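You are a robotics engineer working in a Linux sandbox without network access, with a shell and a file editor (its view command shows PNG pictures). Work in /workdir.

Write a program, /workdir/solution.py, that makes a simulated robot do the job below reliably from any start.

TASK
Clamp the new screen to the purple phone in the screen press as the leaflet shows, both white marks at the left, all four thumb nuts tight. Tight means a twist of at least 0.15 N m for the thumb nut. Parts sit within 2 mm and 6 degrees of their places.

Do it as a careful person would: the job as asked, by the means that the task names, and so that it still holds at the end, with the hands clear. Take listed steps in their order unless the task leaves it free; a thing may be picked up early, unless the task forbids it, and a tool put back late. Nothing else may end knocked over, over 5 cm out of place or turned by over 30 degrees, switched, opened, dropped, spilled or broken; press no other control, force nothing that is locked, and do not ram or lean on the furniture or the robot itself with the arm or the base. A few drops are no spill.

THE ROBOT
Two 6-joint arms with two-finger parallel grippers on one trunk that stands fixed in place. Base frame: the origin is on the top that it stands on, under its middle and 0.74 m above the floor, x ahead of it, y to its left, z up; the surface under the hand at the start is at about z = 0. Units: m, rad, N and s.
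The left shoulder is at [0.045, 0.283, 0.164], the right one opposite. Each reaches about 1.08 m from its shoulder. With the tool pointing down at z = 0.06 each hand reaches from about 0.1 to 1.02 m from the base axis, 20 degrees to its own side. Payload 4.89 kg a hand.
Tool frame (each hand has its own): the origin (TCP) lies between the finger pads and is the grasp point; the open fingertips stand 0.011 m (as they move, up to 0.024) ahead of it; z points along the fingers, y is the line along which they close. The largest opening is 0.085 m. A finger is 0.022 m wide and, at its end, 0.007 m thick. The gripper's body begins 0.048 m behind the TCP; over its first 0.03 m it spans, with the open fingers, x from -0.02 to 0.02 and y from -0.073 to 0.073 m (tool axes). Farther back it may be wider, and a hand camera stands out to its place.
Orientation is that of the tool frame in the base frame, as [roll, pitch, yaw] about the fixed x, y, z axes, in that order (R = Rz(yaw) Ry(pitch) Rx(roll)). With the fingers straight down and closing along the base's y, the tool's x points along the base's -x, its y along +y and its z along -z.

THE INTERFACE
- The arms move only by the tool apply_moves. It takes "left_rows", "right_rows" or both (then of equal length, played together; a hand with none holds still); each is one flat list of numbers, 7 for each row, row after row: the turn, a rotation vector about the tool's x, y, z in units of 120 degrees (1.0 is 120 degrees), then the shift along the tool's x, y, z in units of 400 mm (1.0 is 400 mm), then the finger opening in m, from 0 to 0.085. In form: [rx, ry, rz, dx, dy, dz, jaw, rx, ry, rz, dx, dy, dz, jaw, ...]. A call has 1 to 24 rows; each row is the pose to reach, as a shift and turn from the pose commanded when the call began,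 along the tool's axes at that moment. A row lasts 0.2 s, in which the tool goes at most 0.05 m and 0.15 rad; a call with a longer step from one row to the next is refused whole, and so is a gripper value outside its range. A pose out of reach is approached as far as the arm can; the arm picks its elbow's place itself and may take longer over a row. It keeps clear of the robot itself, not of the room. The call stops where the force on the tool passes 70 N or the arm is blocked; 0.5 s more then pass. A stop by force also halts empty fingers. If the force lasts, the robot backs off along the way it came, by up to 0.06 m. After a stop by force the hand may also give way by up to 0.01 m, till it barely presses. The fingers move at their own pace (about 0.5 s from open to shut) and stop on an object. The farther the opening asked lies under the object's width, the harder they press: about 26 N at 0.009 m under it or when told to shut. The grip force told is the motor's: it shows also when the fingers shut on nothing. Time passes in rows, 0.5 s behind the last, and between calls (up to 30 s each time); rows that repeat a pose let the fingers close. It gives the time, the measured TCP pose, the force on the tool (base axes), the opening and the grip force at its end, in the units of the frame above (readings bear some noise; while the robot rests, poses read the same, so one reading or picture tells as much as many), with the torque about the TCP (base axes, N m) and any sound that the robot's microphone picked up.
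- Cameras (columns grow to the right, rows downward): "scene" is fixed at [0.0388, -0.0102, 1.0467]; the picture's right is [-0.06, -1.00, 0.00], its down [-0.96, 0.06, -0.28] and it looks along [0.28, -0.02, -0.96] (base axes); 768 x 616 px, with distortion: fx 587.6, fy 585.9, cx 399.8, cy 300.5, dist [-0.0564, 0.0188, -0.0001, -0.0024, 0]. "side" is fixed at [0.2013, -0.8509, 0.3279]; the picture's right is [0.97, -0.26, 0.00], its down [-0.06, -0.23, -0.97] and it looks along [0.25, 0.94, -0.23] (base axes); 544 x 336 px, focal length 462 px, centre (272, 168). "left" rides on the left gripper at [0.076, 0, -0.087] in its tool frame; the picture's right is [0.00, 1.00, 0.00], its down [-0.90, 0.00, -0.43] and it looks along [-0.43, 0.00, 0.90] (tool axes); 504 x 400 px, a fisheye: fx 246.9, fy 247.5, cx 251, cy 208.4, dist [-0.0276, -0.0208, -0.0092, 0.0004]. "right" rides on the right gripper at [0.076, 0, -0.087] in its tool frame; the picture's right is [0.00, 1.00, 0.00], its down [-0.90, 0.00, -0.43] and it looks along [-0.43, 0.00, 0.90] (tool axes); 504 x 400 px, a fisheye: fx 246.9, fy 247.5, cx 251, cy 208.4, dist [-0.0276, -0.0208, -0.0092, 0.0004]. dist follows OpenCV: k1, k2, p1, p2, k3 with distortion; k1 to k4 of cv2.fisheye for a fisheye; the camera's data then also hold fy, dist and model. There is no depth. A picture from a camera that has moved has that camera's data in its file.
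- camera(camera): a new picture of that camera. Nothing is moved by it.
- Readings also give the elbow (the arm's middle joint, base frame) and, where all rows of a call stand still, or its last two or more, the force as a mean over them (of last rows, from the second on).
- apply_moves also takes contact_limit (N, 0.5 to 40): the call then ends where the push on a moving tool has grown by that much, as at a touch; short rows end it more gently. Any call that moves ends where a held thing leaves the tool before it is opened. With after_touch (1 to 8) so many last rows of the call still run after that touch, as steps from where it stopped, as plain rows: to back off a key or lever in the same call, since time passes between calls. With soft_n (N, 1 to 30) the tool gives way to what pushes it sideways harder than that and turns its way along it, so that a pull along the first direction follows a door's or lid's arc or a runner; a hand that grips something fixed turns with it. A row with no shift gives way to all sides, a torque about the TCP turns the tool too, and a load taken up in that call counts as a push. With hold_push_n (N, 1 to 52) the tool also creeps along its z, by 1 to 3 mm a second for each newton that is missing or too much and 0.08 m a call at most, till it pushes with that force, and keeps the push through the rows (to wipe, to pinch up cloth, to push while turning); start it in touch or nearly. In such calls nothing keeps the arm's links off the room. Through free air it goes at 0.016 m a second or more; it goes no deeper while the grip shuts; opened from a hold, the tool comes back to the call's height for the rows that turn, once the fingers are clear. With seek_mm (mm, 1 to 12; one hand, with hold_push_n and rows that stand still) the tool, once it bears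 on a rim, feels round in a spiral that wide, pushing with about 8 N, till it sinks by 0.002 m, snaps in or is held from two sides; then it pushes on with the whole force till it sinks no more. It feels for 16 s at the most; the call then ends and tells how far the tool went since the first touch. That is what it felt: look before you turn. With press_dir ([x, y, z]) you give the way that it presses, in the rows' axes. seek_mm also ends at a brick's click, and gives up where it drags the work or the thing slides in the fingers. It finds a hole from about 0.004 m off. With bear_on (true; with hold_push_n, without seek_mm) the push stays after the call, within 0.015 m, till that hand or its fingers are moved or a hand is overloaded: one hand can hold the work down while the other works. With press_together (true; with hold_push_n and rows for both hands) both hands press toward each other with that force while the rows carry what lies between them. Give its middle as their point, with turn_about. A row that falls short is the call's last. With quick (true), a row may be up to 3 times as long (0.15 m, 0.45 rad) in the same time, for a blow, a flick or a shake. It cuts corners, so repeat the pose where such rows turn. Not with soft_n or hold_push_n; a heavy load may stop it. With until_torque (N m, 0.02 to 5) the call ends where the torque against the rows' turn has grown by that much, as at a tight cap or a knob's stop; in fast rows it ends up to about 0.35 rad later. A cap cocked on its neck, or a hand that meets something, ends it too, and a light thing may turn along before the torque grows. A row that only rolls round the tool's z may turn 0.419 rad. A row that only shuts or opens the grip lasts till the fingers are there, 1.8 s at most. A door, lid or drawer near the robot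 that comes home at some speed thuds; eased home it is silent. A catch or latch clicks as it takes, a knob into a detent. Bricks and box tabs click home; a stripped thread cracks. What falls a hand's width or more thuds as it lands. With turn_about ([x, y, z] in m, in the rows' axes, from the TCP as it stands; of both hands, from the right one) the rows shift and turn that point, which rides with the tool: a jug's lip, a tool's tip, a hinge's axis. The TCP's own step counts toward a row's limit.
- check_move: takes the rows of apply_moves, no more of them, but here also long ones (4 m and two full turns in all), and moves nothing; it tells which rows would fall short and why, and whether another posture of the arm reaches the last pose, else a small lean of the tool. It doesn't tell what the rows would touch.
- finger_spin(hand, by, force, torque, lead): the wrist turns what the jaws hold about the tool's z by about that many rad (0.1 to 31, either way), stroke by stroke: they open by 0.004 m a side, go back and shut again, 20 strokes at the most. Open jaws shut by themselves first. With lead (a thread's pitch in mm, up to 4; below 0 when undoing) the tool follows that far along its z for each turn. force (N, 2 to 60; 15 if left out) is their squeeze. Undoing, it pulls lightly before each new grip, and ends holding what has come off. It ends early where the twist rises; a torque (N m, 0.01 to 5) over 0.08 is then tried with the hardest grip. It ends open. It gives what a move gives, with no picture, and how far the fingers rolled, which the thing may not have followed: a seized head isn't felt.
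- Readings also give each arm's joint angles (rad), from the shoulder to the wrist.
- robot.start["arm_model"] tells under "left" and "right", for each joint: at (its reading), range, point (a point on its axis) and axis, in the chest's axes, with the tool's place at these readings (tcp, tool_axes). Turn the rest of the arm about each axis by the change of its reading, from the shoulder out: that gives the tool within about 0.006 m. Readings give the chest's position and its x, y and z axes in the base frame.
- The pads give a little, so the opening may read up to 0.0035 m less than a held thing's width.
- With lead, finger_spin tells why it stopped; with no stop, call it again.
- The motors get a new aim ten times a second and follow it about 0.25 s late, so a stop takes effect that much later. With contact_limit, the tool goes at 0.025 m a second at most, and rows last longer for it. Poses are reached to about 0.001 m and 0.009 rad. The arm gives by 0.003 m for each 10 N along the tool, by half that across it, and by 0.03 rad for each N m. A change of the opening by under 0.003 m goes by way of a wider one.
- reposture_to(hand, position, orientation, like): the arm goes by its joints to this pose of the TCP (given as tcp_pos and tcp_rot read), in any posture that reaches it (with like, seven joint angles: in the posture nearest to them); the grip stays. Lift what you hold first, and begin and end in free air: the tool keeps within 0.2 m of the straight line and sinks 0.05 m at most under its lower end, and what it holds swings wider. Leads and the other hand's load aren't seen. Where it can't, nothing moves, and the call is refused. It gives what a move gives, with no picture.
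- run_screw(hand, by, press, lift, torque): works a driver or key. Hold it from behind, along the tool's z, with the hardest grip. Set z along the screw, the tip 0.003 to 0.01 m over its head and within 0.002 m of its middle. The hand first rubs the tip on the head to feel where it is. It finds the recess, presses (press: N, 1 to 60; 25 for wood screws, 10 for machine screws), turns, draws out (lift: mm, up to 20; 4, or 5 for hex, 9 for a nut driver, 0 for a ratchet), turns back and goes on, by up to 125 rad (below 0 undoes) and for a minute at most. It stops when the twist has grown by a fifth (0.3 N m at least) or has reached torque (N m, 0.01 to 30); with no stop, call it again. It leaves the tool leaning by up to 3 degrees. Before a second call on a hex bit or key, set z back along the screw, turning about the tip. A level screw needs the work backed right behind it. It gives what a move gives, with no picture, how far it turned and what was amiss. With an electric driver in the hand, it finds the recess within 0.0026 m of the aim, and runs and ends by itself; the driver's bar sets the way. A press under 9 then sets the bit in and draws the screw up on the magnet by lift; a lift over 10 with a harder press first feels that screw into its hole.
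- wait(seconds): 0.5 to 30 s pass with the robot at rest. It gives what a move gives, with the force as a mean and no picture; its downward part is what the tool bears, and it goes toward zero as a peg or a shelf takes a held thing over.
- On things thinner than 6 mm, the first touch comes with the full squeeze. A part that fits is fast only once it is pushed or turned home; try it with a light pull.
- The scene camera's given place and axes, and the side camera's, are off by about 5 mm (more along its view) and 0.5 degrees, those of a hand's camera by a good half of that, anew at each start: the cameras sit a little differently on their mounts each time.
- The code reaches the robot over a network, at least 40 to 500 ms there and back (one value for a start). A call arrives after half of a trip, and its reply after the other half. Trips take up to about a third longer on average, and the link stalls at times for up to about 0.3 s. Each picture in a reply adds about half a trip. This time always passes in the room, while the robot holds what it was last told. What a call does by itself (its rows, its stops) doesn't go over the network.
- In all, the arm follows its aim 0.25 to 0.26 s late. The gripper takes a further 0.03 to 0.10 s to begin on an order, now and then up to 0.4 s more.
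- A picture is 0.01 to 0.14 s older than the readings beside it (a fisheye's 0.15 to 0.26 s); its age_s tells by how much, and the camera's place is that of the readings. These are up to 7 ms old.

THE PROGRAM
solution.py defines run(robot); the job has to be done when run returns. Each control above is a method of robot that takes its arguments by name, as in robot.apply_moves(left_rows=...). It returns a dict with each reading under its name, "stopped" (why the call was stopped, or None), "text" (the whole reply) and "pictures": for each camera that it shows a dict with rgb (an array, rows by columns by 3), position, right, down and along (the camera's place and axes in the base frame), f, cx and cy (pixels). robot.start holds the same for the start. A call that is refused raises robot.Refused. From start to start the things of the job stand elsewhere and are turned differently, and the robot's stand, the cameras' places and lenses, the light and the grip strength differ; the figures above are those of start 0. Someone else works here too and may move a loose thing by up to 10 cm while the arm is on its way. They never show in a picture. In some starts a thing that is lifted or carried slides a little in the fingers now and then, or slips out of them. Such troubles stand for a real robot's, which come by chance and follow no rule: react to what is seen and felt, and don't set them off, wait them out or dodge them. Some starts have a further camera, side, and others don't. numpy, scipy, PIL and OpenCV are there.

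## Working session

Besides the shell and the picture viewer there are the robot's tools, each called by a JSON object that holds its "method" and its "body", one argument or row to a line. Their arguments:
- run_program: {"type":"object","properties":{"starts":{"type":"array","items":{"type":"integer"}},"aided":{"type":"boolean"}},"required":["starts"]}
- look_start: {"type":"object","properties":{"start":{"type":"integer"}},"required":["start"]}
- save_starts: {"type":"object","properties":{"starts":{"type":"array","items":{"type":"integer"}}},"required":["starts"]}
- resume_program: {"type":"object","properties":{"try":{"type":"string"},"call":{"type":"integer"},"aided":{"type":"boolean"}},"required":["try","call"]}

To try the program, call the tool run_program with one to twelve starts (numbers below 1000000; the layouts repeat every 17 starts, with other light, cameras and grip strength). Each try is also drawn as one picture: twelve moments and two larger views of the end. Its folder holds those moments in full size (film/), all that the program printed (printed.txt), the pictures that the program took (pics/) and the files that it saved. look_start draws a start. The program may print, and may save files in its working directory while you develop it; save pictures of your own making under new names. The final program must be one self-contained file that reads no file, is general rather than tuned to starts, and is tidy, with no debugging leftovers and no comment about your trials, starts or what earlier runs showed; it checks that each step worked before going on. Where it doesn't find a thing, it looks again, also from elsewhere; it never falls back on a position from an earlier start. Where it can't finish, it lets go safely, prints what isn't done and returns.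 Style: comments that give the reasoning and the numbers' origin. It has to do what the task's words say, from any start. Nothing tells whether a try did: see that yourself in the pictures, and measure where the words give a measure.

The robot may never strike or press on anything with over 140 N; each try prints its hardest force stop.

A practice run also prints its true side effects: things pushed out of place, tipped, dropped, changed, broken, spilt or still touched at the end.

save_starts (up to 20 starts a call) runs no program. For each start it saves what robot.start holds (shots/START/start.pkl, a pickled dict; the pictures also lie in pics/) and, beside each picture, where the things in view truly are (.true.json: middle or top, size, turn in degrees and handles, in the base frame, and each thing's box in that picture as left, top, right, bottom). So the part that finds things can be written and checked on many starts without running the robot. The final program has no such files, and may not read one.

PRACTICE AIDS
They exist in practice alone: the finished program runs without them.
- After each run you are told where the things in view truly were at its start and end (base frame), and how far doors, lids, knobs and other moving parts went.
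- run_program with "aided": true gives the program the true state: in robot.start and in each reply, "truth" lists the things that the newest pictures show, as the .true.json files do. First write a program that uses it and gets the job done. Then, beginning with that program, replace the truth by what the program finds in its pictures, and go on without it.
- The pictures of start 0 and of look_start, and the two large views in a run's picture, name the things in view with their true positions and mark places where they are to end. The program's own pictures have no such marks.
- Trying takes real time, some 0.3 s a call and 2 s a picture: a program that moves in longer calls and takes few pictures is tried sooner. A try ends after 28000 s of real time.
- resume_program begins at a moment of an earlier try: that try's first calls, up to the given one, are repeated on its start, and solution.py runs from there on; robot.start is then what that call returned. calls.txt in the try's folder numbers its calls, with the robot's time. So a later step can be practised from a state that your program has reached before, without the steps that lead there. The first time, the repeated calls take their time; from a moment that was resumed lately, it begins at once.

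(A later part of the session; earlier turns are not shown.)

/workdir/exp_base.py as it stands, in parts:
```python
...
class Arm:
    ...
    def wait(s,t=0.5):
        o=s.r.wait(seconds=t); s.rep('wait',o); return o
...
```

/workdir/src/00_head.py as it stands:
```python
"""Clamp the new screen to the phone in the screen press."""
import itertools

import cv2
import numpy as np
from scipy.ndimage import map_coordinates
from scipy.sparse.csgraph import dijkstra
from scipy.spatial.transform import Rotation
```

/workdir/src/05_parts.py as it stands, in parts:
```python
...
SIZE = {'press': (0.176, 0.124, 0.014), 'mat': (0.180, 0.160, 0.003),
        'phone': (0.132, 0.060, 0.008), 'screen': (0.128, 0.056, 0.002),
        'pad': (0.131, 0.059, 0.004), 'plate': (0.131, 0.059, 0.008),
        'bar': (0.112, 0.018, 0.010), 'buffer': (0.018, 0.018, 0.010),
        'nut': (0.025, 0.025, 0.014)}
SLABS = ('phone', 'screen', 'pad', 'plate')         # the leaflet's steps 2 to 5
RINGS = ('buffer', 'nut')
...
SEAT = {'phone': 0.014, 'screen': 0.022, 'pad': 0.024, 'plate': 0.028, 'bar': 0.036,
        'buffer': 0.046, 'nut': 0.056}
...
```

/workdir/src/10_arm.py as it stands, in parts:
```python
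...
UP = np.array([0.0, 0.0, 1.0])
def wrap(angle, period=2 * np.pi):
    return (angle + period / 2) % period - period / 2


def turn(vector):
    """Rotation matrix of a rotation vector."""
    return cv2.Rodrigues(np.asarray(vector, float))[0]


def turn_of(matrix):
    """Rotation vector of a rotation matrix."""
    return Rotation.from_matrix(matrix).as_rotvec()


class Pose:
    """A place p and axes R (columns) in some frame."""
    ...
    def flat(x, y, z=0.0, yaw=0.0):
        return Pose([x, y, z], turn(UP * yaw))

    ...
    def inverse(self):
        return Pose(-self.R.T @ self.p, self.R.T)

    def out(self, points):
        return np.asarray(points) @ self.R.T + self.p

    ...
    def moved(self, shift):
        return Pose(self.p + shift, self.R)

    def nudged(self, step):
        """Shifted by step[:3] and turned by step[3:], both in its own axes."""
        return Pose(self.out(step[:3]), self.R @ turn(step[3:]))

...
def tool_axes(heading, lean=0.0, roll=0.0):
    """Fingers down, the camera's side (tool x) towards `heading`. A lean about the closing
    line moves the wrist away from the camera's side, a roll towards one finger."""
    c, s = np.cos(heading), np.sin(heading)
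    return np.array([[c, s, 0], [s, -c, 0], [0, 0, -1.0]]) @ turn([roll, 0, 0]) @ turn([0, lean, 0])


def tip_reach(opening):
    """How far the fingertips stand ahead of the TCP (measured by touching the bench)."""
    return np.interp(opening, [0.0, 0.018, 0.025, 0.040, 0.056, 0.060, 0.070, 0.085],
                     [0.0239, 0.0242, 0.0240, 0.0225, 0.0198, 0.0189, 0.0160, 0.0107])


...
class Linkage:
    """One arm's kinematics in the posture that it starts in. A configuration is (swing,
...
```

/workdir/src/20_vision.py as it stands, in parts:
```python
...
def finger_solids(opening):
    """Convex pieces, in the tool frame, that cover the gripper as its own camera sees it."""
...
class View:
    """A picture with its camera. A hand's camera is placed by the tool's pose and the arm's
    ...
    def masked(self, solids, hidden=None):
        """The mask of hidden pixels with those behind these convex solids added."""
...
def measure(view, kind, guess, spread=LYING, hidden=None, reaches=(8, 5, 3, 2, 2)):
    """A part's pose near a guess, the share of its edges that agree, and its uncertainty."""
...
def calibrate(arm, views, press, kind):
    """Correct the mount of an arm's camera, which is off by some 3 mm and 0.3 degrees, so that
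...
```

```bash
cd /workdir; cat dev.py exp_base.py tv.py mont.py
```

```text
import numpy as np, cv2, json, pickle
from scipy.spatial.transform import Rotation as Rot
def load(path):
    d=json.load(open(path+'.json')); d['rgb']=cv2.imread(path+'.png')[:,:,::-1].copy(); return d
def proj(c,P):
    P=np.asarray(P,float); R=np.array([c['right'],c['down'],c['along']]); q=(P-np.array(c['position']))@R.T
    x,y,z=q[...,0],q[...,1],q[...,2]; d=list(c.get('dist',[0]*5))
    if c.get('model')=='fisheye':
        r=np.hypot(x,y)+1e-12; t=np.arctan2(r,z); t2=t*t
        td=t*(1+t2*(d[0]+t2*(d[1]+t2*(d[2]+t2*d[3])))); td=np.where(t<1.25,td,9); u,v=x/r*td,y/r*td
    else:
        x,y=x/z,y/z; r2=x*x+y*y; k=1+r2*(d[0]+r2*(d[1]+r2*d[4]))
        u=x*k+2*d[2]*x*y+d[3]*(r2+2*x*x); v=y*k+d[2]*(r2+2*y*y)+2*d[3]*x*y
        u=np.where((z>0)&(r2<2),u,9)
    return np.stack([c['f']*u+c['cx'],c.get('fy',c['f'])*v+c['cy']],-1)
def ray(c,uv):
    K=np.array([[c['f'],0,c['cx']],[0,c.get('fy',c['f']),c['cy']],[0,0,1.]]); p=np.array(uv,float).reshape(-1,1,2)
    if c.get('model')=='fisheye': n=cv2.fisheye.undistortPoints(p,K,np.array(c['dist'],float))
    else: n=cv2.undistortPoints(p,K,np.array(c.get('dist',[0]*5),float))
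    n=n.reshape(-1,2); d=np.c_[n,np.ones(len(n))]@np.array([c['right'],c['down'],c['along']])
    return d/np.linalg.norm(d,axis=1,keepdims=True)
def onz(c,uv,z):
    d=ray(c,uv); o=np.array(c['position']); return o+d*((z-o[2])/d[:,2])[:,None]
def tri(obs):
    A=np.zeros((3,3)); b=np.zeros(3)
    for c,uv,off in obs:
        d=ray(c,uv)[0]; M=np.eye(3)-np.outer(d,d); A+=M; b+=M@(np.array(c['position'])-np.r_[off,0])
    return np.linalg.solve(A,b)
def top(c,x0,x1,y0,y1,res,z=0,grid=None,off=(0,0)):
    xs=np.arange(x1,x0,-res); ys=np.arange(y1,y0,-res); X,Y=np.meshgrid(xs,ys,indexing='ij')
    uv=proj(c,np.stack([X+off[0],Y+off[1],X*0+z],-1)).astype(np.float32)
    im=cv2.remap(np.ascontiguousarray(c['rgb'][:,:,::-1]),uv[...,0],uv[...,1],cv2.INTER_CUBIC)
    if grid:
        for g in np.arange(np.ceil(x0/grid),x1/grid):
            r=int(round((x1-g*grid)/res)); im[r:r+1,::4]=(0,255,255); cv2.putText(im,f'{g*grid:.2f}',(0,r),0,0.4,(0,255,255))
        for g in np.arange(np.ceil(y0/grid),y1/grid):
            r=int(round((y1-g*grid)/res)); im[::4,r:r+1]=(0,255,255); cv2.putText(im,f'{g*grid:.2f}',(r,12),0,0.4,(0,255,255))
    return im
# room offset of each layout (for measuring only)
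OFF={0:(0,.05),1:(-.05,0),2:(0,-.05),3:(0,.05),4:(0,.35),5:(0,-.05),6:(0,.05),7:(-.05,.35),8:(0,.05),9:(0,.05),10:(-.05,0),11:(0,-.05),12:(-.05,.1),13:(-.05,.1),14:(0,.05),15:(0,.05),16:(0,.15)}
import numpy as np, pickle, cv2
from scipy.spatial.transform import Rotation as Rot
LOG=open('log.txt','w')
def log(*a):
    print(*a,file=LOG,flush=True)
np.set_printoptions(precision=4,suppress=True,linewidth=200)
def down(yaw, tilt=0):
    return Rot.from_euler('z', yaw) * Rot.from_euler('xyz', [np.pi, 0, np.pi]) * Rot.from_euler('y', tilt)
class Arm:
    def __init__(s, robot, hand):
        s.r, s.h = robot, hand
        s.sync(robot.start); s.jaw = 0.085
    def sync(s, o):
        s.p = np.array(o[s.h+'_tcp_pos']); s.R = Rot.from_euler('xyz', o[s.h+'_tcp_rot'])
    def rep(s, tag, o):
        h=s.h
        e=(s.R.inv()*Rot.from_euler('xyz', o[h+'_tcp_rot'])).as_rotvec()
        log(tag, 'cmd', s.p, 'err mm', (np.array(o[h+'_tcp_pos'])-s.p)*1000, 'rot mrad', np.round(e*1000), 'F', o[h+'_wrist_force'], 'T', o[h+'_wrist_torque'], 'gap', o[h+'_finger_gap'], o[h+'_finger_force'], o['stopped'], 't', o['t'], {k:v for k,v in o.items() if not k.startswith(('left','right','chest')) and k not in ('t','text','pictures','truth','stopped')})
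    def go(s, p=None, R=None, jaw=None, step=0.045, hold=0, **kw):
        p = s.p if p is None else np.array(p, float); R = s.R if R is None else R; jaw = s.jaw if jaw is None else jaw
        d = s.R.inv().apply(p - s.p); rv = (s.R.inv()*R).as_rotvec()
        n = int(max(1, np.ceil(np.linalg.norm(d)/step), np.ceil(np.linalg.norm(rv)/0.14)))
        if n+hold>24:
            s.go((s.p+p)/2, s.R*Rot.from_rotvec(rv/2), jaw, step)
            return s.go(p,R,jaw,step,hold,**kw)
        rows = []
        for k in list(range(1, n+1))+[n]*hold:
            rows += list(rv*k/n/(2*np.pi/3)) + list(d*k/n/0.4) + [jaw]
        out = s.r.apply_moves(**{s.h+'_rows': [float(x) for x in rows]}, **kw)
        s.p, s.R, s.jaw = p, R, jaw
        s.rep('go', out)
        if out['stopped'] or kw.get('hold_push_n'): s.sync(out)
        return out
    def wait(s,t=0.5):
        o=s.r.wait(seconds=t); s.rep('wait',o); return o
PICS=[]
def shot(A,name):
    o=A.wait(0.5); c=A.r.camera(camera=A.h)
    PICS.append((name,A.h,{k:v for k,v in o.items() if k!='pictures'},c['pictures'][A.h],c.get('truth')))
    pickle.dump(PICS,open('pics.pkl','wb'))
    return c
import pickle, sys, time
exec(''.join(open('src/'+f).read() for f in ('00_head.py','05_parts.py','10_arm.py','20_vision.py')))
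np.set_printoptions(precision=2,suppress=True,linewidth=200)
class A: pass
arm=A(); al=np.array([-0.43,0,0.9028]); al/=np.linalg.norm(al); arm.mount=Pose([0.0762,0,-0.0867],np.array([[0,1,0],np.cross(al,[0,1,0]),al]).T); M0=arm.mount
def mk(rec):
    n,h,o,c,t=rec; tool=Pose(o[h+'_tcp_pos'],Rotation.from_euler('xyz',o[h+'_tcp_rot']).as_matrix()); v=View(c,arm,tool)
    v.hidden=v.masked([tool.out(s) for s in finger_solids(o[h+'_finger_gap'])]); v.balance(); return v
def draw(v,kind,pose,sc=2):
    im=v.rgb[:,:,::-1].copy(); im[v.hidden>0]=im[v.hidden>0]*0.7+[50,0,0]; im=cv2.resize(np.uint8(np.clip(im,0,255)),None,fx=sc,fy=sc,interpolation=cv2.INTER_CUBIC)
    local=v.pose.inverse()@pose; rows=edges_of(kind,local.inverse().p); sp,ac,off,sh=edge_offsets(v,local,rows,None,2)
    for s,o,h in zip(sp,off,sh):
        if h: cv2.circle(im,tuple(np.int32((s+0.5)*sc)),1,(0,255,0) if abs(o)<1 else (0,0,255),-1)
    return im
if __name__=='__main__':
    V=[mk(r) for r in pickle.load(open('runs/004_start0/pics.pkl','rb'))]
    t=time.time(); f=match(V[1],'press',(0.25,0.47),(-0.05,0.17),0); print([(round(s,2),p.p,np.degrees(p.yaw)) for s,p in f],time.time()-t)
    for sub in ([0,2,4],[1,3,5],[0,1,2,3,4,5],[0,2,4,7],[0,2],range(10)):
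      for kind in ('press','filled press'):
        arm.mount=M0; P,sh=calibrate(arm,[V[i] for i in sub],f[0][1],kind); d=M0.inverse()@arm.mount
        print(sub,kind,P.p*1000,round(np.degrees(P.yaw),2),round(sh,2),(arm.mount.p-M0.p)*1000,turn_of(d.R)*1000)
    arm.mount=M0; P,sh=calibrate(arm,V,f[0][1],'press')
    print('single',np.array([np.r_[(lambda q:(q[0].p-P.p)[:2]*1000)(measure(v,'filled press',P))] for v in V]).T)
    print('label',np.array([label_contrast(v,P) for v in V]))
    R=pickle.load(open('runs/005_start0/pics.pkl','rb')); ims=[draw(V[0],'press',P)[100:700,150:850]]
    T={'phone':(.288,.285),'screen':(.382,.285),'buffer':(.496,.398),'nut':(.425,-.07),'bar':(.212,-.143),'pad':(.288,-.181),'plate':(.377,-.175)}
    for i,r in enumerate(R):
        k=r[0]; v=mk(r); x,y=T[k]; t=time.time()
        f=match(v,k,(x-.05,x+.05),(y-.05,y+.05),RISER if k in SLABS else 0); g=f[0][1]; kk=k
        if k in ('phone','screen','plate'): kk,g=tell_slab(v,g)
        p,sh,d=measure(v,k,g); p6,sh6,d6=measure(v,k,p,(0.01,0.01,0.01,0.1,0.1,0.1))
        print(k,kk,np.array([s for s,_ in f]),p.p*1000,round(np.degrees(p.yaw),1),round(sh,2),'free',(p6.p-p.p)*1000,turn_of(p6.R@p.R.T)*1000,round(sh6,2))
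        if i in (0,2,4,6,8): ims.append(draw(v,k,p)[100:700,150:850])
    cv2.imwrite('tmp/a.png',cv2.resize(np.vstack([np.hstack(ims[:3]),np.hstack(ims[3:])]),None,fx=0.8,fy=0.8,interpolation=cv2.INTER_AREA))
import sys, cv2, numpy as np
# usage: mont.py out cols scale rot files...
out, cols, sc, rot = sys.argv[1], int(sys.argv[2]), float(sys.argv[3]), int(sys.argv[4])
ims=[]
for f in sys.argv[5:]:
    im=cv2.imread(f)
    if rot: im=cv2.rotate(im,cv2.ROTATE_180)
    im=cv2.resize(im,None,fx=sc,fy=sc,interpolation=cv2.INTER_CUBIC if sc>1 else cv2.INTER_AREA)
    cv2.putText(im,f.split('/')[-1][:-4],(3,14),0,0.5,(0,255,255),1)
    ims.append(im)
h=max(i.shape[0] for i in ims); w=max(i.shape[1] for i in ims)
ims=[cv2.copyMakeBorder(i,0,h-i.shape[0],0,w-i.shape[1],0) for i in ims]
while len(ims)%cols: ims.append(ims[0]*0)
cv2.imwrite(out,np.vstack([np.hstack(ims[k:k+cols]) for k in range(0,len(ims),cols)]))
```

View /workdir/start0/pics/000_scene.png

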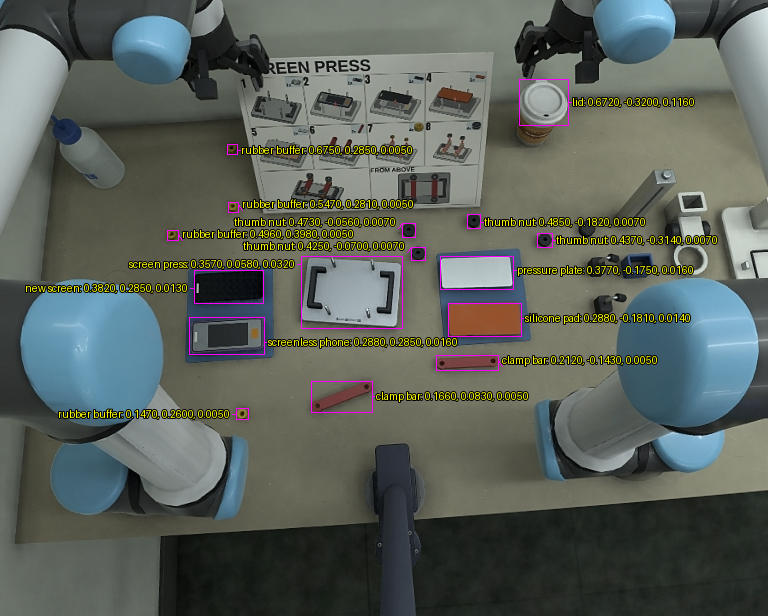

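```bash
cd /workdir; cat shots/0/pics/*scene*.true.json | head -c 5000; ls shots/0 shots/0/pics runs/005_start0
```

```text
{"time_s": 0.0, "things": [{"name": "screen press", "centre": [0.357, 0.058, 0.032], "size": [0.176, 0.124, 0.064], "yaw": -98.0, "tilt": 0, "foot_top_z": [0.0, 0.064], "box": [301, 256, 402, 328]}, {"name": "screenless phone", "centre": [0.288, 0.285, 0.016], "size": [0.132, 0.06, 0.008], "yaw": -90.0, "tilt": 0, "foot_top_z": [0.012, 0.02], "box": [189, 317, 264, 354]}, {"name": "new screen", "centre": [0.382, 0.285, 0.013], "size": [0.128, 0.056, 0.002], "yaw": -90.0, "tilt": 0, "foot_top_z": [0.012, 0.014], "box": [194, 270, 263, 303]}, {"name": "silicone pad", "centre": [0.288, -0.181, 0.014], "size": [0.131, 0.059, 0.004], "yaw": -93.0, "tilt": 0, "foot_top_z": [0.012, 0.016], "box": [448, 303, 521, 336]}, {"name": "pressure plate", "centre": [0.377, -0.175, 0.016], "size": [0.131, 0.059, 0.008], "yaw": -92.0, "tilt": 0, "foot_top_z": [0.012, 0.02], "box": [440, 256, 513, 289]}, {"name": "clamp bar", "centre": [0.166, 0.083, 0.005], "size": [0.02, 0.112, 0.01], "yaw": 18.0, "tilt": 0, "foot_top_z": [0.0, 0.01], "box": [311, 381, 372, 412]}, {"name": "clamp bar", "centre": [0.212, -0.143, 0.005], "size": [0.02, 0.112, 0.01], "yaw": -1.0, "tilt": 0, "foot_top_z": [0.0, 0.01], "box": [436, 355, 498, 370]}, {"name": "rubber buffer", "centre": [0.147, 0.26, 0.005], "size": [0.018, 0.018, 0.01], "yaw": -9.0, "tilt": 0, "foot_top_z": [0.0, 0.01], "box": [236, 408, 248, 419]}, {"name": "rubber buffer", "centre": [0.496, 0.398, 0.005], "size": [0.018, 0.018, 0.01], "yaw": -124.0, "tilt": 0, "foot_top_z": [0.0, 0.01], "box": [167, 230, 178, 240]}, {"name": "rubber buffer", "centre": [0.547, 0.281, 0.005], "size": [0.018, 0.018, 0.01], "yaw": 107.0, "tilt":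 0, "foot_top_z": [0.0, 0.01], "box": [228, 202, 238, 212]}, {"name": "rubber buffer", "centre": [0.675, 0.285, 0.005], "size": [0.018, 0.018, 0.01], "yaw": 6.0, "tilt": 0, "foot_top_z": [0.0, 0.01], "box": [227, 144, 237, 154]}, {"name": "thumb nut", "centre": [0.473, -0.056, 0.007], "size": [0.025, 0.025, 0.014], "yaw": -49.0, "tilt": 0, "foot_top_z": [0.0, 0.014], "box": [402, 223, 415, 237]}, {"name": "thumb nut", "centre": [0.425, -0.07, 0.007], "size": [0.025, 0.025, 0.014], "yaw": 1.0, "tilt": 0, "foot_top_z": [0.0, 0.014], "box": [411, 247, 425, 260]}, {"name": "thumb nut", "centre": [0.485, -0.182, 0.007], "size": [0.025, 0.025, 0.014], "yaw": 83.0, "tilt": 0, "foot_top_z": [0.0, 0.014], "box": [467, 214, 480, 228]}, {"name": "thumb nut", "centre": [0.437, -0.314, 0.007], "size": [0.025, 0.025, 0.014], "yaw": 161.0, "tilt": 0, "foot_top_z": [0.0, 0.014], "box": [537, 233, 552, 247]}, {"name": "lid", "centre": [0.672, -0.32, 0.116], "size": [0.095, 0.097, 0.016], "yaw": -94.0, "tilt": 0, "foot_top_z": [0.108, 0.124], "handles": [[0.717, -0.323, 0.113]], "box": [519, 79, 568, 125]}]}runs/005_start0:
calls.txt
film
film.png
log.txt
pics
pics.pkl
printed.txt
solution.py

shots/0:
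pics
start.pkl

shots/0/pics:
000_left.json
000_left.png
000_left.true.json
000_right.json
000_right.png
000_right.true.json
000_scene.json
000_scene.png
000_scene.true.json
000_side.json
000_side.png
000_side.true.json
```

```bash
cd /workdir; cat > src/30_motion.py <<'EOF'


# --------------------------------------------------------------------------------------
# Moving one arm
# --------------------------------------------------------------------------------------
OPEN = 0.085
CAMERA_AXIS = np.array([-0.43, 0.0, 0.9028])
CAMERA_MOUNT = Pose([0.0762, 0, -0.0867], np.array([[0, 1, 0], np.cross(CAMERA_AXIS, [0, 1, 0]), CAMERA_AXIS]).T)


class Trouble(Exception):
    """A step didn't work; the message says what was seen or felt."""


class Arm:
    def __init__(self, robot, side):
        self.robot, self.side, self.link = robot, side, Linkage(side)
        self.mount, self.calibrated = CAMERA_MOUNT, False
        self.opening = OPEN                         # as last ordered
        self.load = np.zeros((0, 4))                # balls round the held part, in the tool frame
        self.read(robot.start)

    def read(self, reply):
        position, angles, force, self.gap = [
            reply[f'{self.side}_{name}'] for name in ('tcp_pos', 'tcp_rot', 'wrist_force', 'finger_gap')]
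        self.tool = Pose(position, Rotation.from_euler('xyz', angles).as_matrix())
        self.force = np.array(force)
        return reply

    @property
    def config(self):
        return self.link.config(self.tool)

    def play(self, poses, **options):
        """One row for each pose. Rows count from the measured pose, so each call also takes out
        what the joints' friction left over from the last one. Tells why it stopped, if it did."""
        rows = []
        for pose in poses:
            step = self.tool.inverse() @ pose
            rows += [*turn_of(step.R) / np.radians(120), *step.p / 0.4, self.opening]
        rows = {self.side + '_rows': [float(value) for value in rows]}
        return self.read(self.robot.apply_moves(**rows, **options))['stopped']

    def slide(self, goal, stride=0.02, **options):
        """A short way in a straight line."""
        shift, spin = goal.p - self.tool.p, turn_of(self.tool.R.T @ goal.R)
        count = int(min(24, max(np.linalg.norm(shift) / stride, np.linalg.norm(spin) / 0.1) + 1))
        return self.play([Pose(self.tool.p + shift * s, self.tool.R @ turn(spin * s))
                          for s in np.arange(1, count + 1) / count], **options)

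    def settle(self, goal, within=0.0005):
        """The joints stick, leaving up to 6 mm after a move; a few corrections leave 0.5 mm."""
        for gain in (1.0, 0.9, 0.8, 0.7, 0.6, 0.6):
            miss = self.tool.inverse() @ goal
            spin = turn_of(miss.R)
            if np.linalg.norm(miss.p) < within and np.linalg.norm(spin) < 12 * within:
                break
            self.slide(self.tool.nudged(gain * np.r_[miss.p, spin]))

    def set_jaws(self, opening):
        self.opening = opening
        self.play([self.tool] * 2)

    def rest(self):
        """Half a second at rest, which outlasts a picture's age. Gives the mean force."""
        self.read(self.robot.wait(seconds=0.5))
        return self.force

    def photo(self):
        self.rest()
        view = View(self.robot.camera(camera=self.side)['pictures'][self.side], self, self.tool)
        view.hidden = view.masked([self.tool.out(solid) for solid in finger_solids(self.gap)])
        return view
EOF
cat > devlog.py <<'EOF'


# ---- development only ----
import pickle, time
np.set_printoptions(precision=4, suppress=True, linewidth=220)
LOG = open('log.txt', 'w')
def log(*a):
    print(*a, file=LOG, flush=True)
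class Spy:
    """Logs every call; keeps the pictures with their readings."""
    def __init__(s, robot):
        s._r = robot; s.start = robot.start; s.Refused = robot.Refused; s.last = robot.start; s.n = 0; s.pics = []; s.truth = robot.start.get('truth')
    def __getattr__(s, name):
        f = getattr(s._r, name)
        def call(**k):
            s.n += 1
            try:
                o = f(**k)
            except s.Refused as e:
                log(f'#{s.n} {name} REFUSED {e}'); raise
            opts = {a: b for a, b in k.items() if not a.endswith('_rows')}
            if name == 'camera':
                s.pics.append((s.n, k['camera'], {a: b for a, b in s.last.items() if a not in ('pictures', 'truth')}, o['pictures'][k['camera']], o.get('truth')))
                s.truth = o.get('truth')
                log(f'#{s.n} camera {k["camera"]} pic {len(s.pics) - 1}')
                return o
            if 'left_tcp_pos' not in o:
                log(f'#{s.n} {name} {o["text"][:200]}'); return o
            s.last = o
            h = k.get('hand') or ('left' if 'left_rows' in k else 'right' if 'right_rows' in k else s.__dict__.get('h', 'left')); s.h = h
            rows = k.get(h + '_rows', [])
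            extra = {a: b for a, b in o.items() if not a.startswith(('left_', 'right_', 'chest')) and a not in ('t', 'text', 'pictures', 'truth', 'stopped')}
            log(f'#{s.n} t={o["t"]:.1f} {name[:5]} {h[0]} n={len(rows) // 7} {opts or ""} p={np.round(np.array(o[h + "_tcp_pos"]) * 1000, 1).tolist()} r={o[h + "_tcp_rot"]} F={o[h + "_wrist_force"]} T={o[h + "_wrist_torque"]} gap={o[h + "_finger_gap"]} {o[h + "_finger_force"]} {o["stopped"] or ""} {extra or ""}')
            if name in ('finger_spin',): log('   TEXT', ' | '.join(l for l in o['text'].split('\n') if not l.startswith(('left_', 'right_', 'chest', 't:'))))
            return o
        return call
    def save(s):
        pickle.dump(s.pics, open('pics.pkl', 'wb'))
EOF
cat > exp1.py <<'EOF'


def truth(robot, name, near=None):
    c = [t for t in robot.start['truth'] if name in t['name']]
    if near is not None: c.sort(key=lambda t: np.hypot(t['centre'][0] - near[0], t['centre'][1] - near[1]))
    t = c[0]
    return Pose.flat(t['centre'][0], t['centre'][1], t['foot_top_z'][0], np.radians(t['yaw'] + (90 if 'bar' in name else 0)))
def goto(arm, goal):
    while True:
        a, b = arm.config, arm.link.config(goal)
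        n = int(max(np.abs(b - a)[[0, 3, 4, 5]].sum() / 0.13, (abs(b[0] - a[0]) * 0.9 + np.linalg.norm((b - a)[1:3])) / 0.04)) + 1
        arm.play([arm.link.pose(a + (b - a) * k / n) for k in range(1, min(n, 20) + 1)])
        if n <= 20: return
def best_heading(arm, p, hs):
    return min(hs, key=lambda h: abs(arm.link.config(Pose(p, tool_axes(h)))[5]))
def calib(arm, press):
    views = []
    h0 = best_heading(arm, press.p + UP * 0.12, press.yaw + np.arange(4) * np.pi / 2)
    for dh, z in ((-np.pi / 2, 0.12), (0, 0.105), (np.pi / 2, 0.12)):
        goto(arm, Pose(press.p + UP * z, tool_axes(h0 + dh))); views.append(arm.photo())
    p, share = calibrate(arm, views, press, 'press' if arm.side == 'left' else 'filled press')
    log('CALIB', p.p, np.degrees(p.yaw), share, arm.mount.p)
    return p
def transfer(arm, kind, guess, goal, press):
    log('=====', kind)
    L, W, H = SIZE[kind]
    hs = guess.yaw + (np.arange(8) * np.pi / 4 if kind in RINGS else np.array([0, np.pi]))
    h = best_heading(arm, guess.p + UP * 0.1, hs)
    tips = {'screen': -0.002, 'phone': 0.001, 'pad': 0.0, 'plate': 0.001}.get(kind, 0.002)
    zt = tips + tip_reach(W)
    arm.opening = min(OPEN, W + 0.02)
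    goto(arm, Pose(guess.p * [1, 1, 0] + UP * 0.13, tool_axes(h)))
    arm.settle(Pose(guess.p + UP * (zt + 0.03), tool_axes(h)), 0.001)
    v = arm.photo(); part, share, _ = measure(v, kind, guess)
    log('PART', part.p, np.degrees(part.yaw), share)
    h += wrap(part.yaw - guess.yaw)
    grip = Pose(part.p + UP * zt, tool_axes(h))
    arm.settle(grip.moved(UP * 0.015)); arm.slide(grip.moved(UP * 0.003), contact_limit=5); arm.settle(grip)
    arm.set_jaws(0.0); arm.rest()
    held = arm.tool.inverse() @ part
    v = arm.photo(); p2, share, _ = measure(v, kind, part, (0.003, 0.003, 0.001, 0.02, 0.02, 0.05)); log('GRIPPED', (p2.p - part.p) * 1000, turn_of(p2.R @ part.R.T) * 1000, share)
    arm.slide(Pose(np.r_[arm.tool.p[:2], 0.13], arm.tool.R))
    if kind in RINGS:
        hh = best_heading(arm, goal.p + UP * 0.1, press.yaw + np.arange(4) * np.pi / 2)
        goal = Pose.flat(*goal.p, hh - h + part.yaw)
    elif kind in ('bar', 'pad', 'plate'):
        goal = min((goal, goal @ Pose.flat(0, 0, 0, np.pi)), key=lambda g: abs(arm.link.config(g @ held.inverse())[5]))
    tool = goal @ held.inverse()
    goto(arm, Pose(np.r_[tool.p[:2], 0.13], tool.R))
    clear = 0.040 if kind in SLABS else 0.068
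    arm.settle(tool.moved(UP * (clear - goal.p[2])))
    v = arm.photo(); p2, share, d = measure(v, kind, arm.tool @ held, (0.003, 0.003, 0.001, 0.02, 0.02, 0.05)); h2 = arm.tool.inverse() @ p2
    log('HELD', (h2.p - held.p) * 1000, turn_of(h2.R @ held.R.T) * 1000, share, d * 1000)
    pr, share, _ = measure(v, 'filled press', press); log('PRESS', (pr.p - press.p) * 1000, np.degrees(pr.yaw - press.yaw), share)
    for k in range(20):
        z = arm.tool.p[2] - 0.006
        stop = arm.slide(Pose(np.r_[tool.p[:2], z], tool.R), 0.002, contact_limit=4)
        if stop: break
    arm.rest(); log('FOOT', (arm.tool @ held).p * 1000 - goal.p * 1000, 'z', (arm.tool @ held).p[2])
    arm.photo()
    if kind == 'nut':
        for k in range(4):
            o = arm.read(arm.robot.finger_spin(hand=arm.side, by=15, force=15, torque=0.2, lead=1.0)); arm.opening = arm.gap
            arm.photo()
            if 'twist' in o['text'] and 'rose' in o['text']: break
    arm.set_jaws(min(OPEN, W + 0.012))
    arm.slide(Pose(np.r_[arm.tool.p[:2], 0.13], arm.tool.R))
    arm.photo(); log('TRUTH', [(t['name'], t['centre'], t['yaw'], t['tilt'], t['foot_top_z']) for t in arm.robot.truth if np.hypot(*(t['centre'][:2] - goal.p[:2])) < 0.01 or 'press' == t['name'][-5:]])
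def run(robot):
    robot = Spy(robot)
    try:
        L, R = Arm(robot, 'left'), Arm(robot, 'right')
        homeL, homeR = Pose([0.40, 0.40, 0.25], tool_axes(np.pi)), Pose([0.40, -0.25, 0.3], tool_axes(np.pi))
        for a in (L, R): a.slide(a.tool.moved([-0.22, 0, 0.02]))
        press = calib(L, truth(robot, 'screen press'))
        seat = lambda k, x=0, y=0, yaw=0: press @ Pose.flat(x, y, SEAT[k], yaw)
        transfer(L, 'phone', truth(robot, 'phone'), seat('phone'), press)
        transfer(L, 'screen', truth(robot, 'new screen'), seat('screen'), press)
        goto(L, homeL)
        press = calib(R, press)
        transfer(R, 'pad', truth(robot, 'pad'), seat('pad'), press)
        transfer(R, 'plate', truth(robot, 'plate'), seat('plate'), press)
        transfer(R, 'bar', truth(robot, 'bar', (0.2, -0.14)), seat('bar', 0.036, 0, np.pi / 2), press)
        goto(R, homeR)
        transfer(L, 'buffer', truth(robot, 'buffer', (0.496, 0.398)), seat('buffer', 0.036, 0.046), press)
        goto(L, homeL)
        transfer(R, 'nut', truth(robot, 'nut', (0.437, -0.314)), seat('nut', 0.036, 0.046), press)
    finally:
        robot.save()
EOF
cat src/00_head.py src/05_parts.py src/10_arm.py src/20_vision.py src/30_motion.py devlog.py exp1.py > solution.py; python -c "import solution" ; rm -f log.txt
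```

```text
(no output)
```

{"method": "run_program", "body": {
  "starts": [0],
  "aided": true
}}

```text
start 0: the program ran to its end; ended at 512 s after 310 calls; force stops 0; side effects: none; picture: runs/009_start0/film.png
truly, at the start (base frame, m): screen press middle [0.357, 0.058, 0.032], turned -98.0 degrees; screenless phone middle [0.288, 0.285, 0.016], turned -90.0 degrees; new screen middle [0.382, 0.285, 0.013], turned -90.0 degrees; silicone pad middle [0.288, -0.181, 0.014], turned -93.0 degrees; pressure plate middle [0.377, -0.175, 0.016], turned -92.0 degrees; clamp bar middle [0.166, 0.083, 0.005], turned 18.0 degrees; clamp bar middle [0.212, -0.143, 0.005], turned -1.0 degrees; rubber buffer middle [0.147, 0.26, 0.005], turned -9.0 degrees; rubber buffer middle [0.496, 0.398, 0.005], turned -124.0 degrees; rubber buffer middle [0.547, 0.281, 0.005], turned 107.0 degrees; rubber buffer middle [0.675, 0.285, 0.005], turned 6.0 degrees; thumb nut middle [0.473, -0.056, 0.007], turned -49.0 degrees; thumb nut middle [0.425, -0.07, 0.007], turned 1.0 degrees; thumb nut middle [0.485, -0.182, 0.007], turned 83.0 degrees; thumb nut middle [0.437, -0.314, 0.007], turned 161.0 degrees; lid middle [0.672, -0.32, 0.116], turned -94.0 degrees
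truly, at the end (base frame, m): screen press middle [0.357, 0.056, 0.032], turned -99.0 degrees; screenless phone middle [0.357, 0.056, 0.018], turned -99.0 degrees; new screen middle [0.357, 0.055, 0.022], turned -99.0 degrees; silicone pad middle [0.357, 0.056, 0.025], turned -99.0 degrees; pressure plate middle [0.357, 0.056, 0.031], turned -99.0 degrees; clamp bar middle [0.166, 0.083, 0.005], turned 18.0 degrees; clamp bar middle [0.135, -0.16, 0.005], turned 17.0 degrees; rubber buffer middle [0.147, 0.26, 0.005], turned -9.0 degrees; rubber buffer middle [0.397, 0.013, 0.019], turned -144.0 degrees; rubber buffer middle [0.547, 0.281, 0.005], turned 107.0 degrees; rubber buffer middle [0.675, 0.285, 0.005], turned 6.0 degrees; thumb nut middle [0.473, -0.056, 0.007], turned -49.0 degrees; thumb nut middle [0.425, -0.07, 0.007], turned 1.0 degrees; thumb nut middle [0.485, -0.182, 0.007], turned 83.0 degrees; thumb nut middle [0.397, 0.013, 0.061], turned 74.0 degrees; leaflet middle [0.618, 0.009, 0.133], turned -92.0 degrees
```

```bash
cd /workdir; grep -v '^#' runs/009_start0/log.txt | cut -c1-400; grep -n 'finger\|finge' runs/009_start0/log.txt | cut -c1-400
```

```text
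CALIB [ 0.3569  0.0577 -0.    ] -98.13848278507112 0.8942807625649913 [ 0.0741  0.001  -0.0912]
===== phone
PART [0.288  0.2849 0.012 ] -90.29224315552958 1.0
GRIPPED [ 0.7406 -0.0952  0.5537] [ 9.2554 -3.5068 -0.8515] 1.0
HELD [-0.0294  0.7549 -0.6063] [-4.2768  9.4658  0.8744] 1.0 [ 0.2534  0.1272  0.3927 12.7397  6.5005  3.2227]
PRESS [ 0.1539 -0.6451 -0.0001] 0.01735865442697187 0.8050847457627118
FOOT [-0.0149 -0.35    5.497 ] z 0.01949698078097627
TRUTH [('screen press', [0.357, 0.058, 0.032], -98.0, 0, [0.0, 0.064]), ('screenless phone', [0.357, 0.057, 0.018], -98.0, 0, [0.014, 0.022])]
===== screen
PART [0.3823 0.2843 0.012 ] -90.21309899286254 0.9479166666666666
GRIPPED [-0.0979 -0.1742  1.0174] [ 4.3887 -1.1704 -1.3487] 0.90625
HELD [-0.4693 -0.0213 -0.53  ] [-0.4354 11.3069 -0.7461] 0.875 [ 0.1629  0.1628  0.4489 18.1929 10.9846  3.2102]
PRESS [ 0.0817 -0.5057  0.0001] 0.02145155742757399 0.7849462365591398
FOOT [-0.2431  0.4227  2.3984] z 0.024398348970491413
TRUTH [('screen press', [0.357, 0.058, 0.032], -98.0, 0, [0.0, 0.064]), ('screenless phone', [0.357, 0.057, 0.018], -98.0, 0, [0.014, 0.022]), ('new screen', [0.358, 0.057, 0.022], -98.0, 0, [0.021, 0.023])]
CALIB [ 0.357   0.0577 -0.    ] -98.36873419175815 0.9063231850117096 [ 0.0742 -0.0024 -0.0862]
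===== pad
PART [ 0.2876 -0.1815  0.012 ] -93.04630704798062 0.8095238095238095
GRIPPED [-0.0191  0.0566  1.1771] [-0.5167  0.1701 -5.4391] 1.0
HELD [ 0.0873  0.047  -1.1596] [ 0.0166 -5.0963  5.8159] 1.0 [ 0.1204  0.1437  0.3475 19.6954  8.4355  2.6346]
PRESS [-0.1494  0.141   0.0001] 0.019986376317957202 0.6549295774647887
FOOT [-0.2308 -0.6429  5.1002] z 0.029100209902754526
TRUTH [('screen press', [0.357, 0.058, 0.032], -98.0, 0, [0.0, 0.064]), ('screenless phone', [0.357, 0.057, 0.018], -98.0, 0, [0.014, 0.022]), ('new screen', [0.358, 0.057, 0.022], -98.0, 0, [0.021, 0.023]), ('silicone pad', [0.357, 0.057, 0.025], -99.0, 0, [0.023, 0.027])]
===== plate
PART [ 0.3769 -0.1746  0.012 ] -92.01726770435744 0.9880952380952381
GRIPPED [0.1587 0.1665 0.3402] [ 3.7152 -0.8695 -2.7359] 0.9056603773584906
HELD [-0.0034  0.1751 -0.3995] [ 0.3202 -4.187  10.876 ] 0.7884615384615384 [ 0.1552  0.1543  0.4491 19.8745 10.1031  3.5055]
PRESS [-0.1344  0.3792  0.0001] -0.05074471813214892 0.6690140845070423
FOOT [-0.6255  0.3938 -1.2001] z 0.026799888413961543
TRUTH [('screen press', [0.357, 0.058, 0.032], -98.0, 0, [0.0, 0.064]), ('screenless phone', [0.357, 0.057, 0.018], -98.0, 0, [0.014, 0.022]), ('new screen', [0.357, 0.057, 0.022], -98.0, 0, [0.021, 0.023]), ('silicone pad', [0.357, 0.058, 0.025], -99.0, 0, [0.023, 0.027]), ('pressure plate', [0.356, 0.058, 0.031], -98.0, 0, [0.027, 0.035])]
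===== bar
PART [ 0.212 -0.143  0.   ] 89.0 0.0
GRIPPED [0. 0. 0.] [0. 0. 0.] 0.0
HELD [0. 0. 0.] [-0. -0.  0.] 0.0 [ 3.  3.  1. 20. 20. 50.]
PRESS [0.1144 0.3012 0.0001] 0.10777700751654845 0.8214285714285714
FOOT [-0.2165  0.6189 -3.9026] z 0.03209734543129512
TRUTH [('screen press', [0.357, 0.058, 0.032], -98.0, 0, [0.0, 0.064])]
===== buffer
PART [ 0.4968  0.398  -0.    ] -124.00000000003058 0.9375
GRIPPED [ 0.4206  0.8171 -0.1558] [-0.0305 -0.8605 -0.    ] 0.4411764705882353
HELD [-0.8849  0.0243 -0.0495] [-0.0429  0.0445 -0.0001] 0.22857142857142856 [ 0.5796  0.6162  0.9834 19.9878 19.9842  0.01  ]
PRESS [0.2596 0.4904 0.0003] 0.28050758375752033 0.961038961038961
FOOT [ 0.0545  0.3743 -6.5994] z 0.039400574663086246
TRUTH [('screen press', [0.357, 0.058, 0.032], -98.0, 0, [0.0, 0.064]), ('rubber buffer', [0.398, 0.016, 0.019], -143.0, 0, [0.014, 0.024])]
===== nut
PART [ 0.4369 -0.3138  0.    ] 161.00000000003885 0.78125
GRIPPED [1.1392 0.268  0.034 ] [ 2.2607 -0.4209  0.    ] 0.574468085106383
HELD [-1.0206  0.9606  0.0184] [ 1.1603 -0.396  -0.0045] 0.4583333333333333 [ 0.7857  0.3153  0.8777 19.0488 17.4859  0.01  ]
PRESS [0.2116 0.1651 0.0001] -0.05180008678240375 0.8953488372093024
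FOOT [ 0.3929 -1.8569  7.1054] z 0.06310534229564177
   TEXT fingers rolled: 14.992 | strokes: 6
   TEXT fingers rolled: 14.992 | strokes: 6
   TEXT fingers rolled: 11.24 | strokes: 8 | stopped: the twist at the wrist rose to the torque asked for
TRUTH [('screen press', [0.357, 0.056, 0.032], -99.0, 0, [0.0, 0.064]), ('rubber buffer', [0.397, 0.013, 0.019], -144.0, 0, [0.014, 0.024]), ('thumb nut', [0.397, 0.013, 0.061], 74.0, 0, [0.054, 0.068])]
348:#298 t=386.0 finge r n=0 {'hand': 'right', 'by': 15, 'force': 15, 'torque': 0.2, 'lead': 1.0} p=[397.8, 14.1, 86.9] r=[-3.136, -0.004, 2.126] F=[0.5, -0.4, -0.3] T=[0.02, -0.04, -0.01] gap=0.0374 0.2  {'fingers rolled': 14.992, 'strokes': 6}
349:   TEXT fingers rolled: 14.992 | strokes: 6
352:#301 t=444.6 finge r n=0 {'hand': 'right', 'by': 15, 'force': 15, 'torque': 0.2, 'lead': 1.0} p=[397.1, 13.5, 83.9] r=[3.133, -0.016, 2.829] F=[0.7, 0.2, 0.1] T=[0.01, -0.03, -0.01] gap=0.0374 0.0  {'fingers rolled': 14.992, 'strokes': 6}
353:   TEXT fingers rolled: 14.992 | strokes: 6
356:#304 t=508.0 finge r n=0 {'hand': 'right', 'by': 15, 'force': 15, 'torque': 0.2, 'lead': 1.0} p=[396.8, 13.3, 81.8] r=[3.126, -0.009, -2.245] F=[-0.2, 0.3, -0.9] T=[-0.02, 0.01, -0.02] gap=0.0369 0.1 the twist at the wrist rose to the torque asked for {'fingers rolled': 11.24, 'strokes': 8}
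357:   TEXT fingers rolled: 11.24 | strokes: 8 | stopped: the twist at the wrist rose to the torque asked for
```

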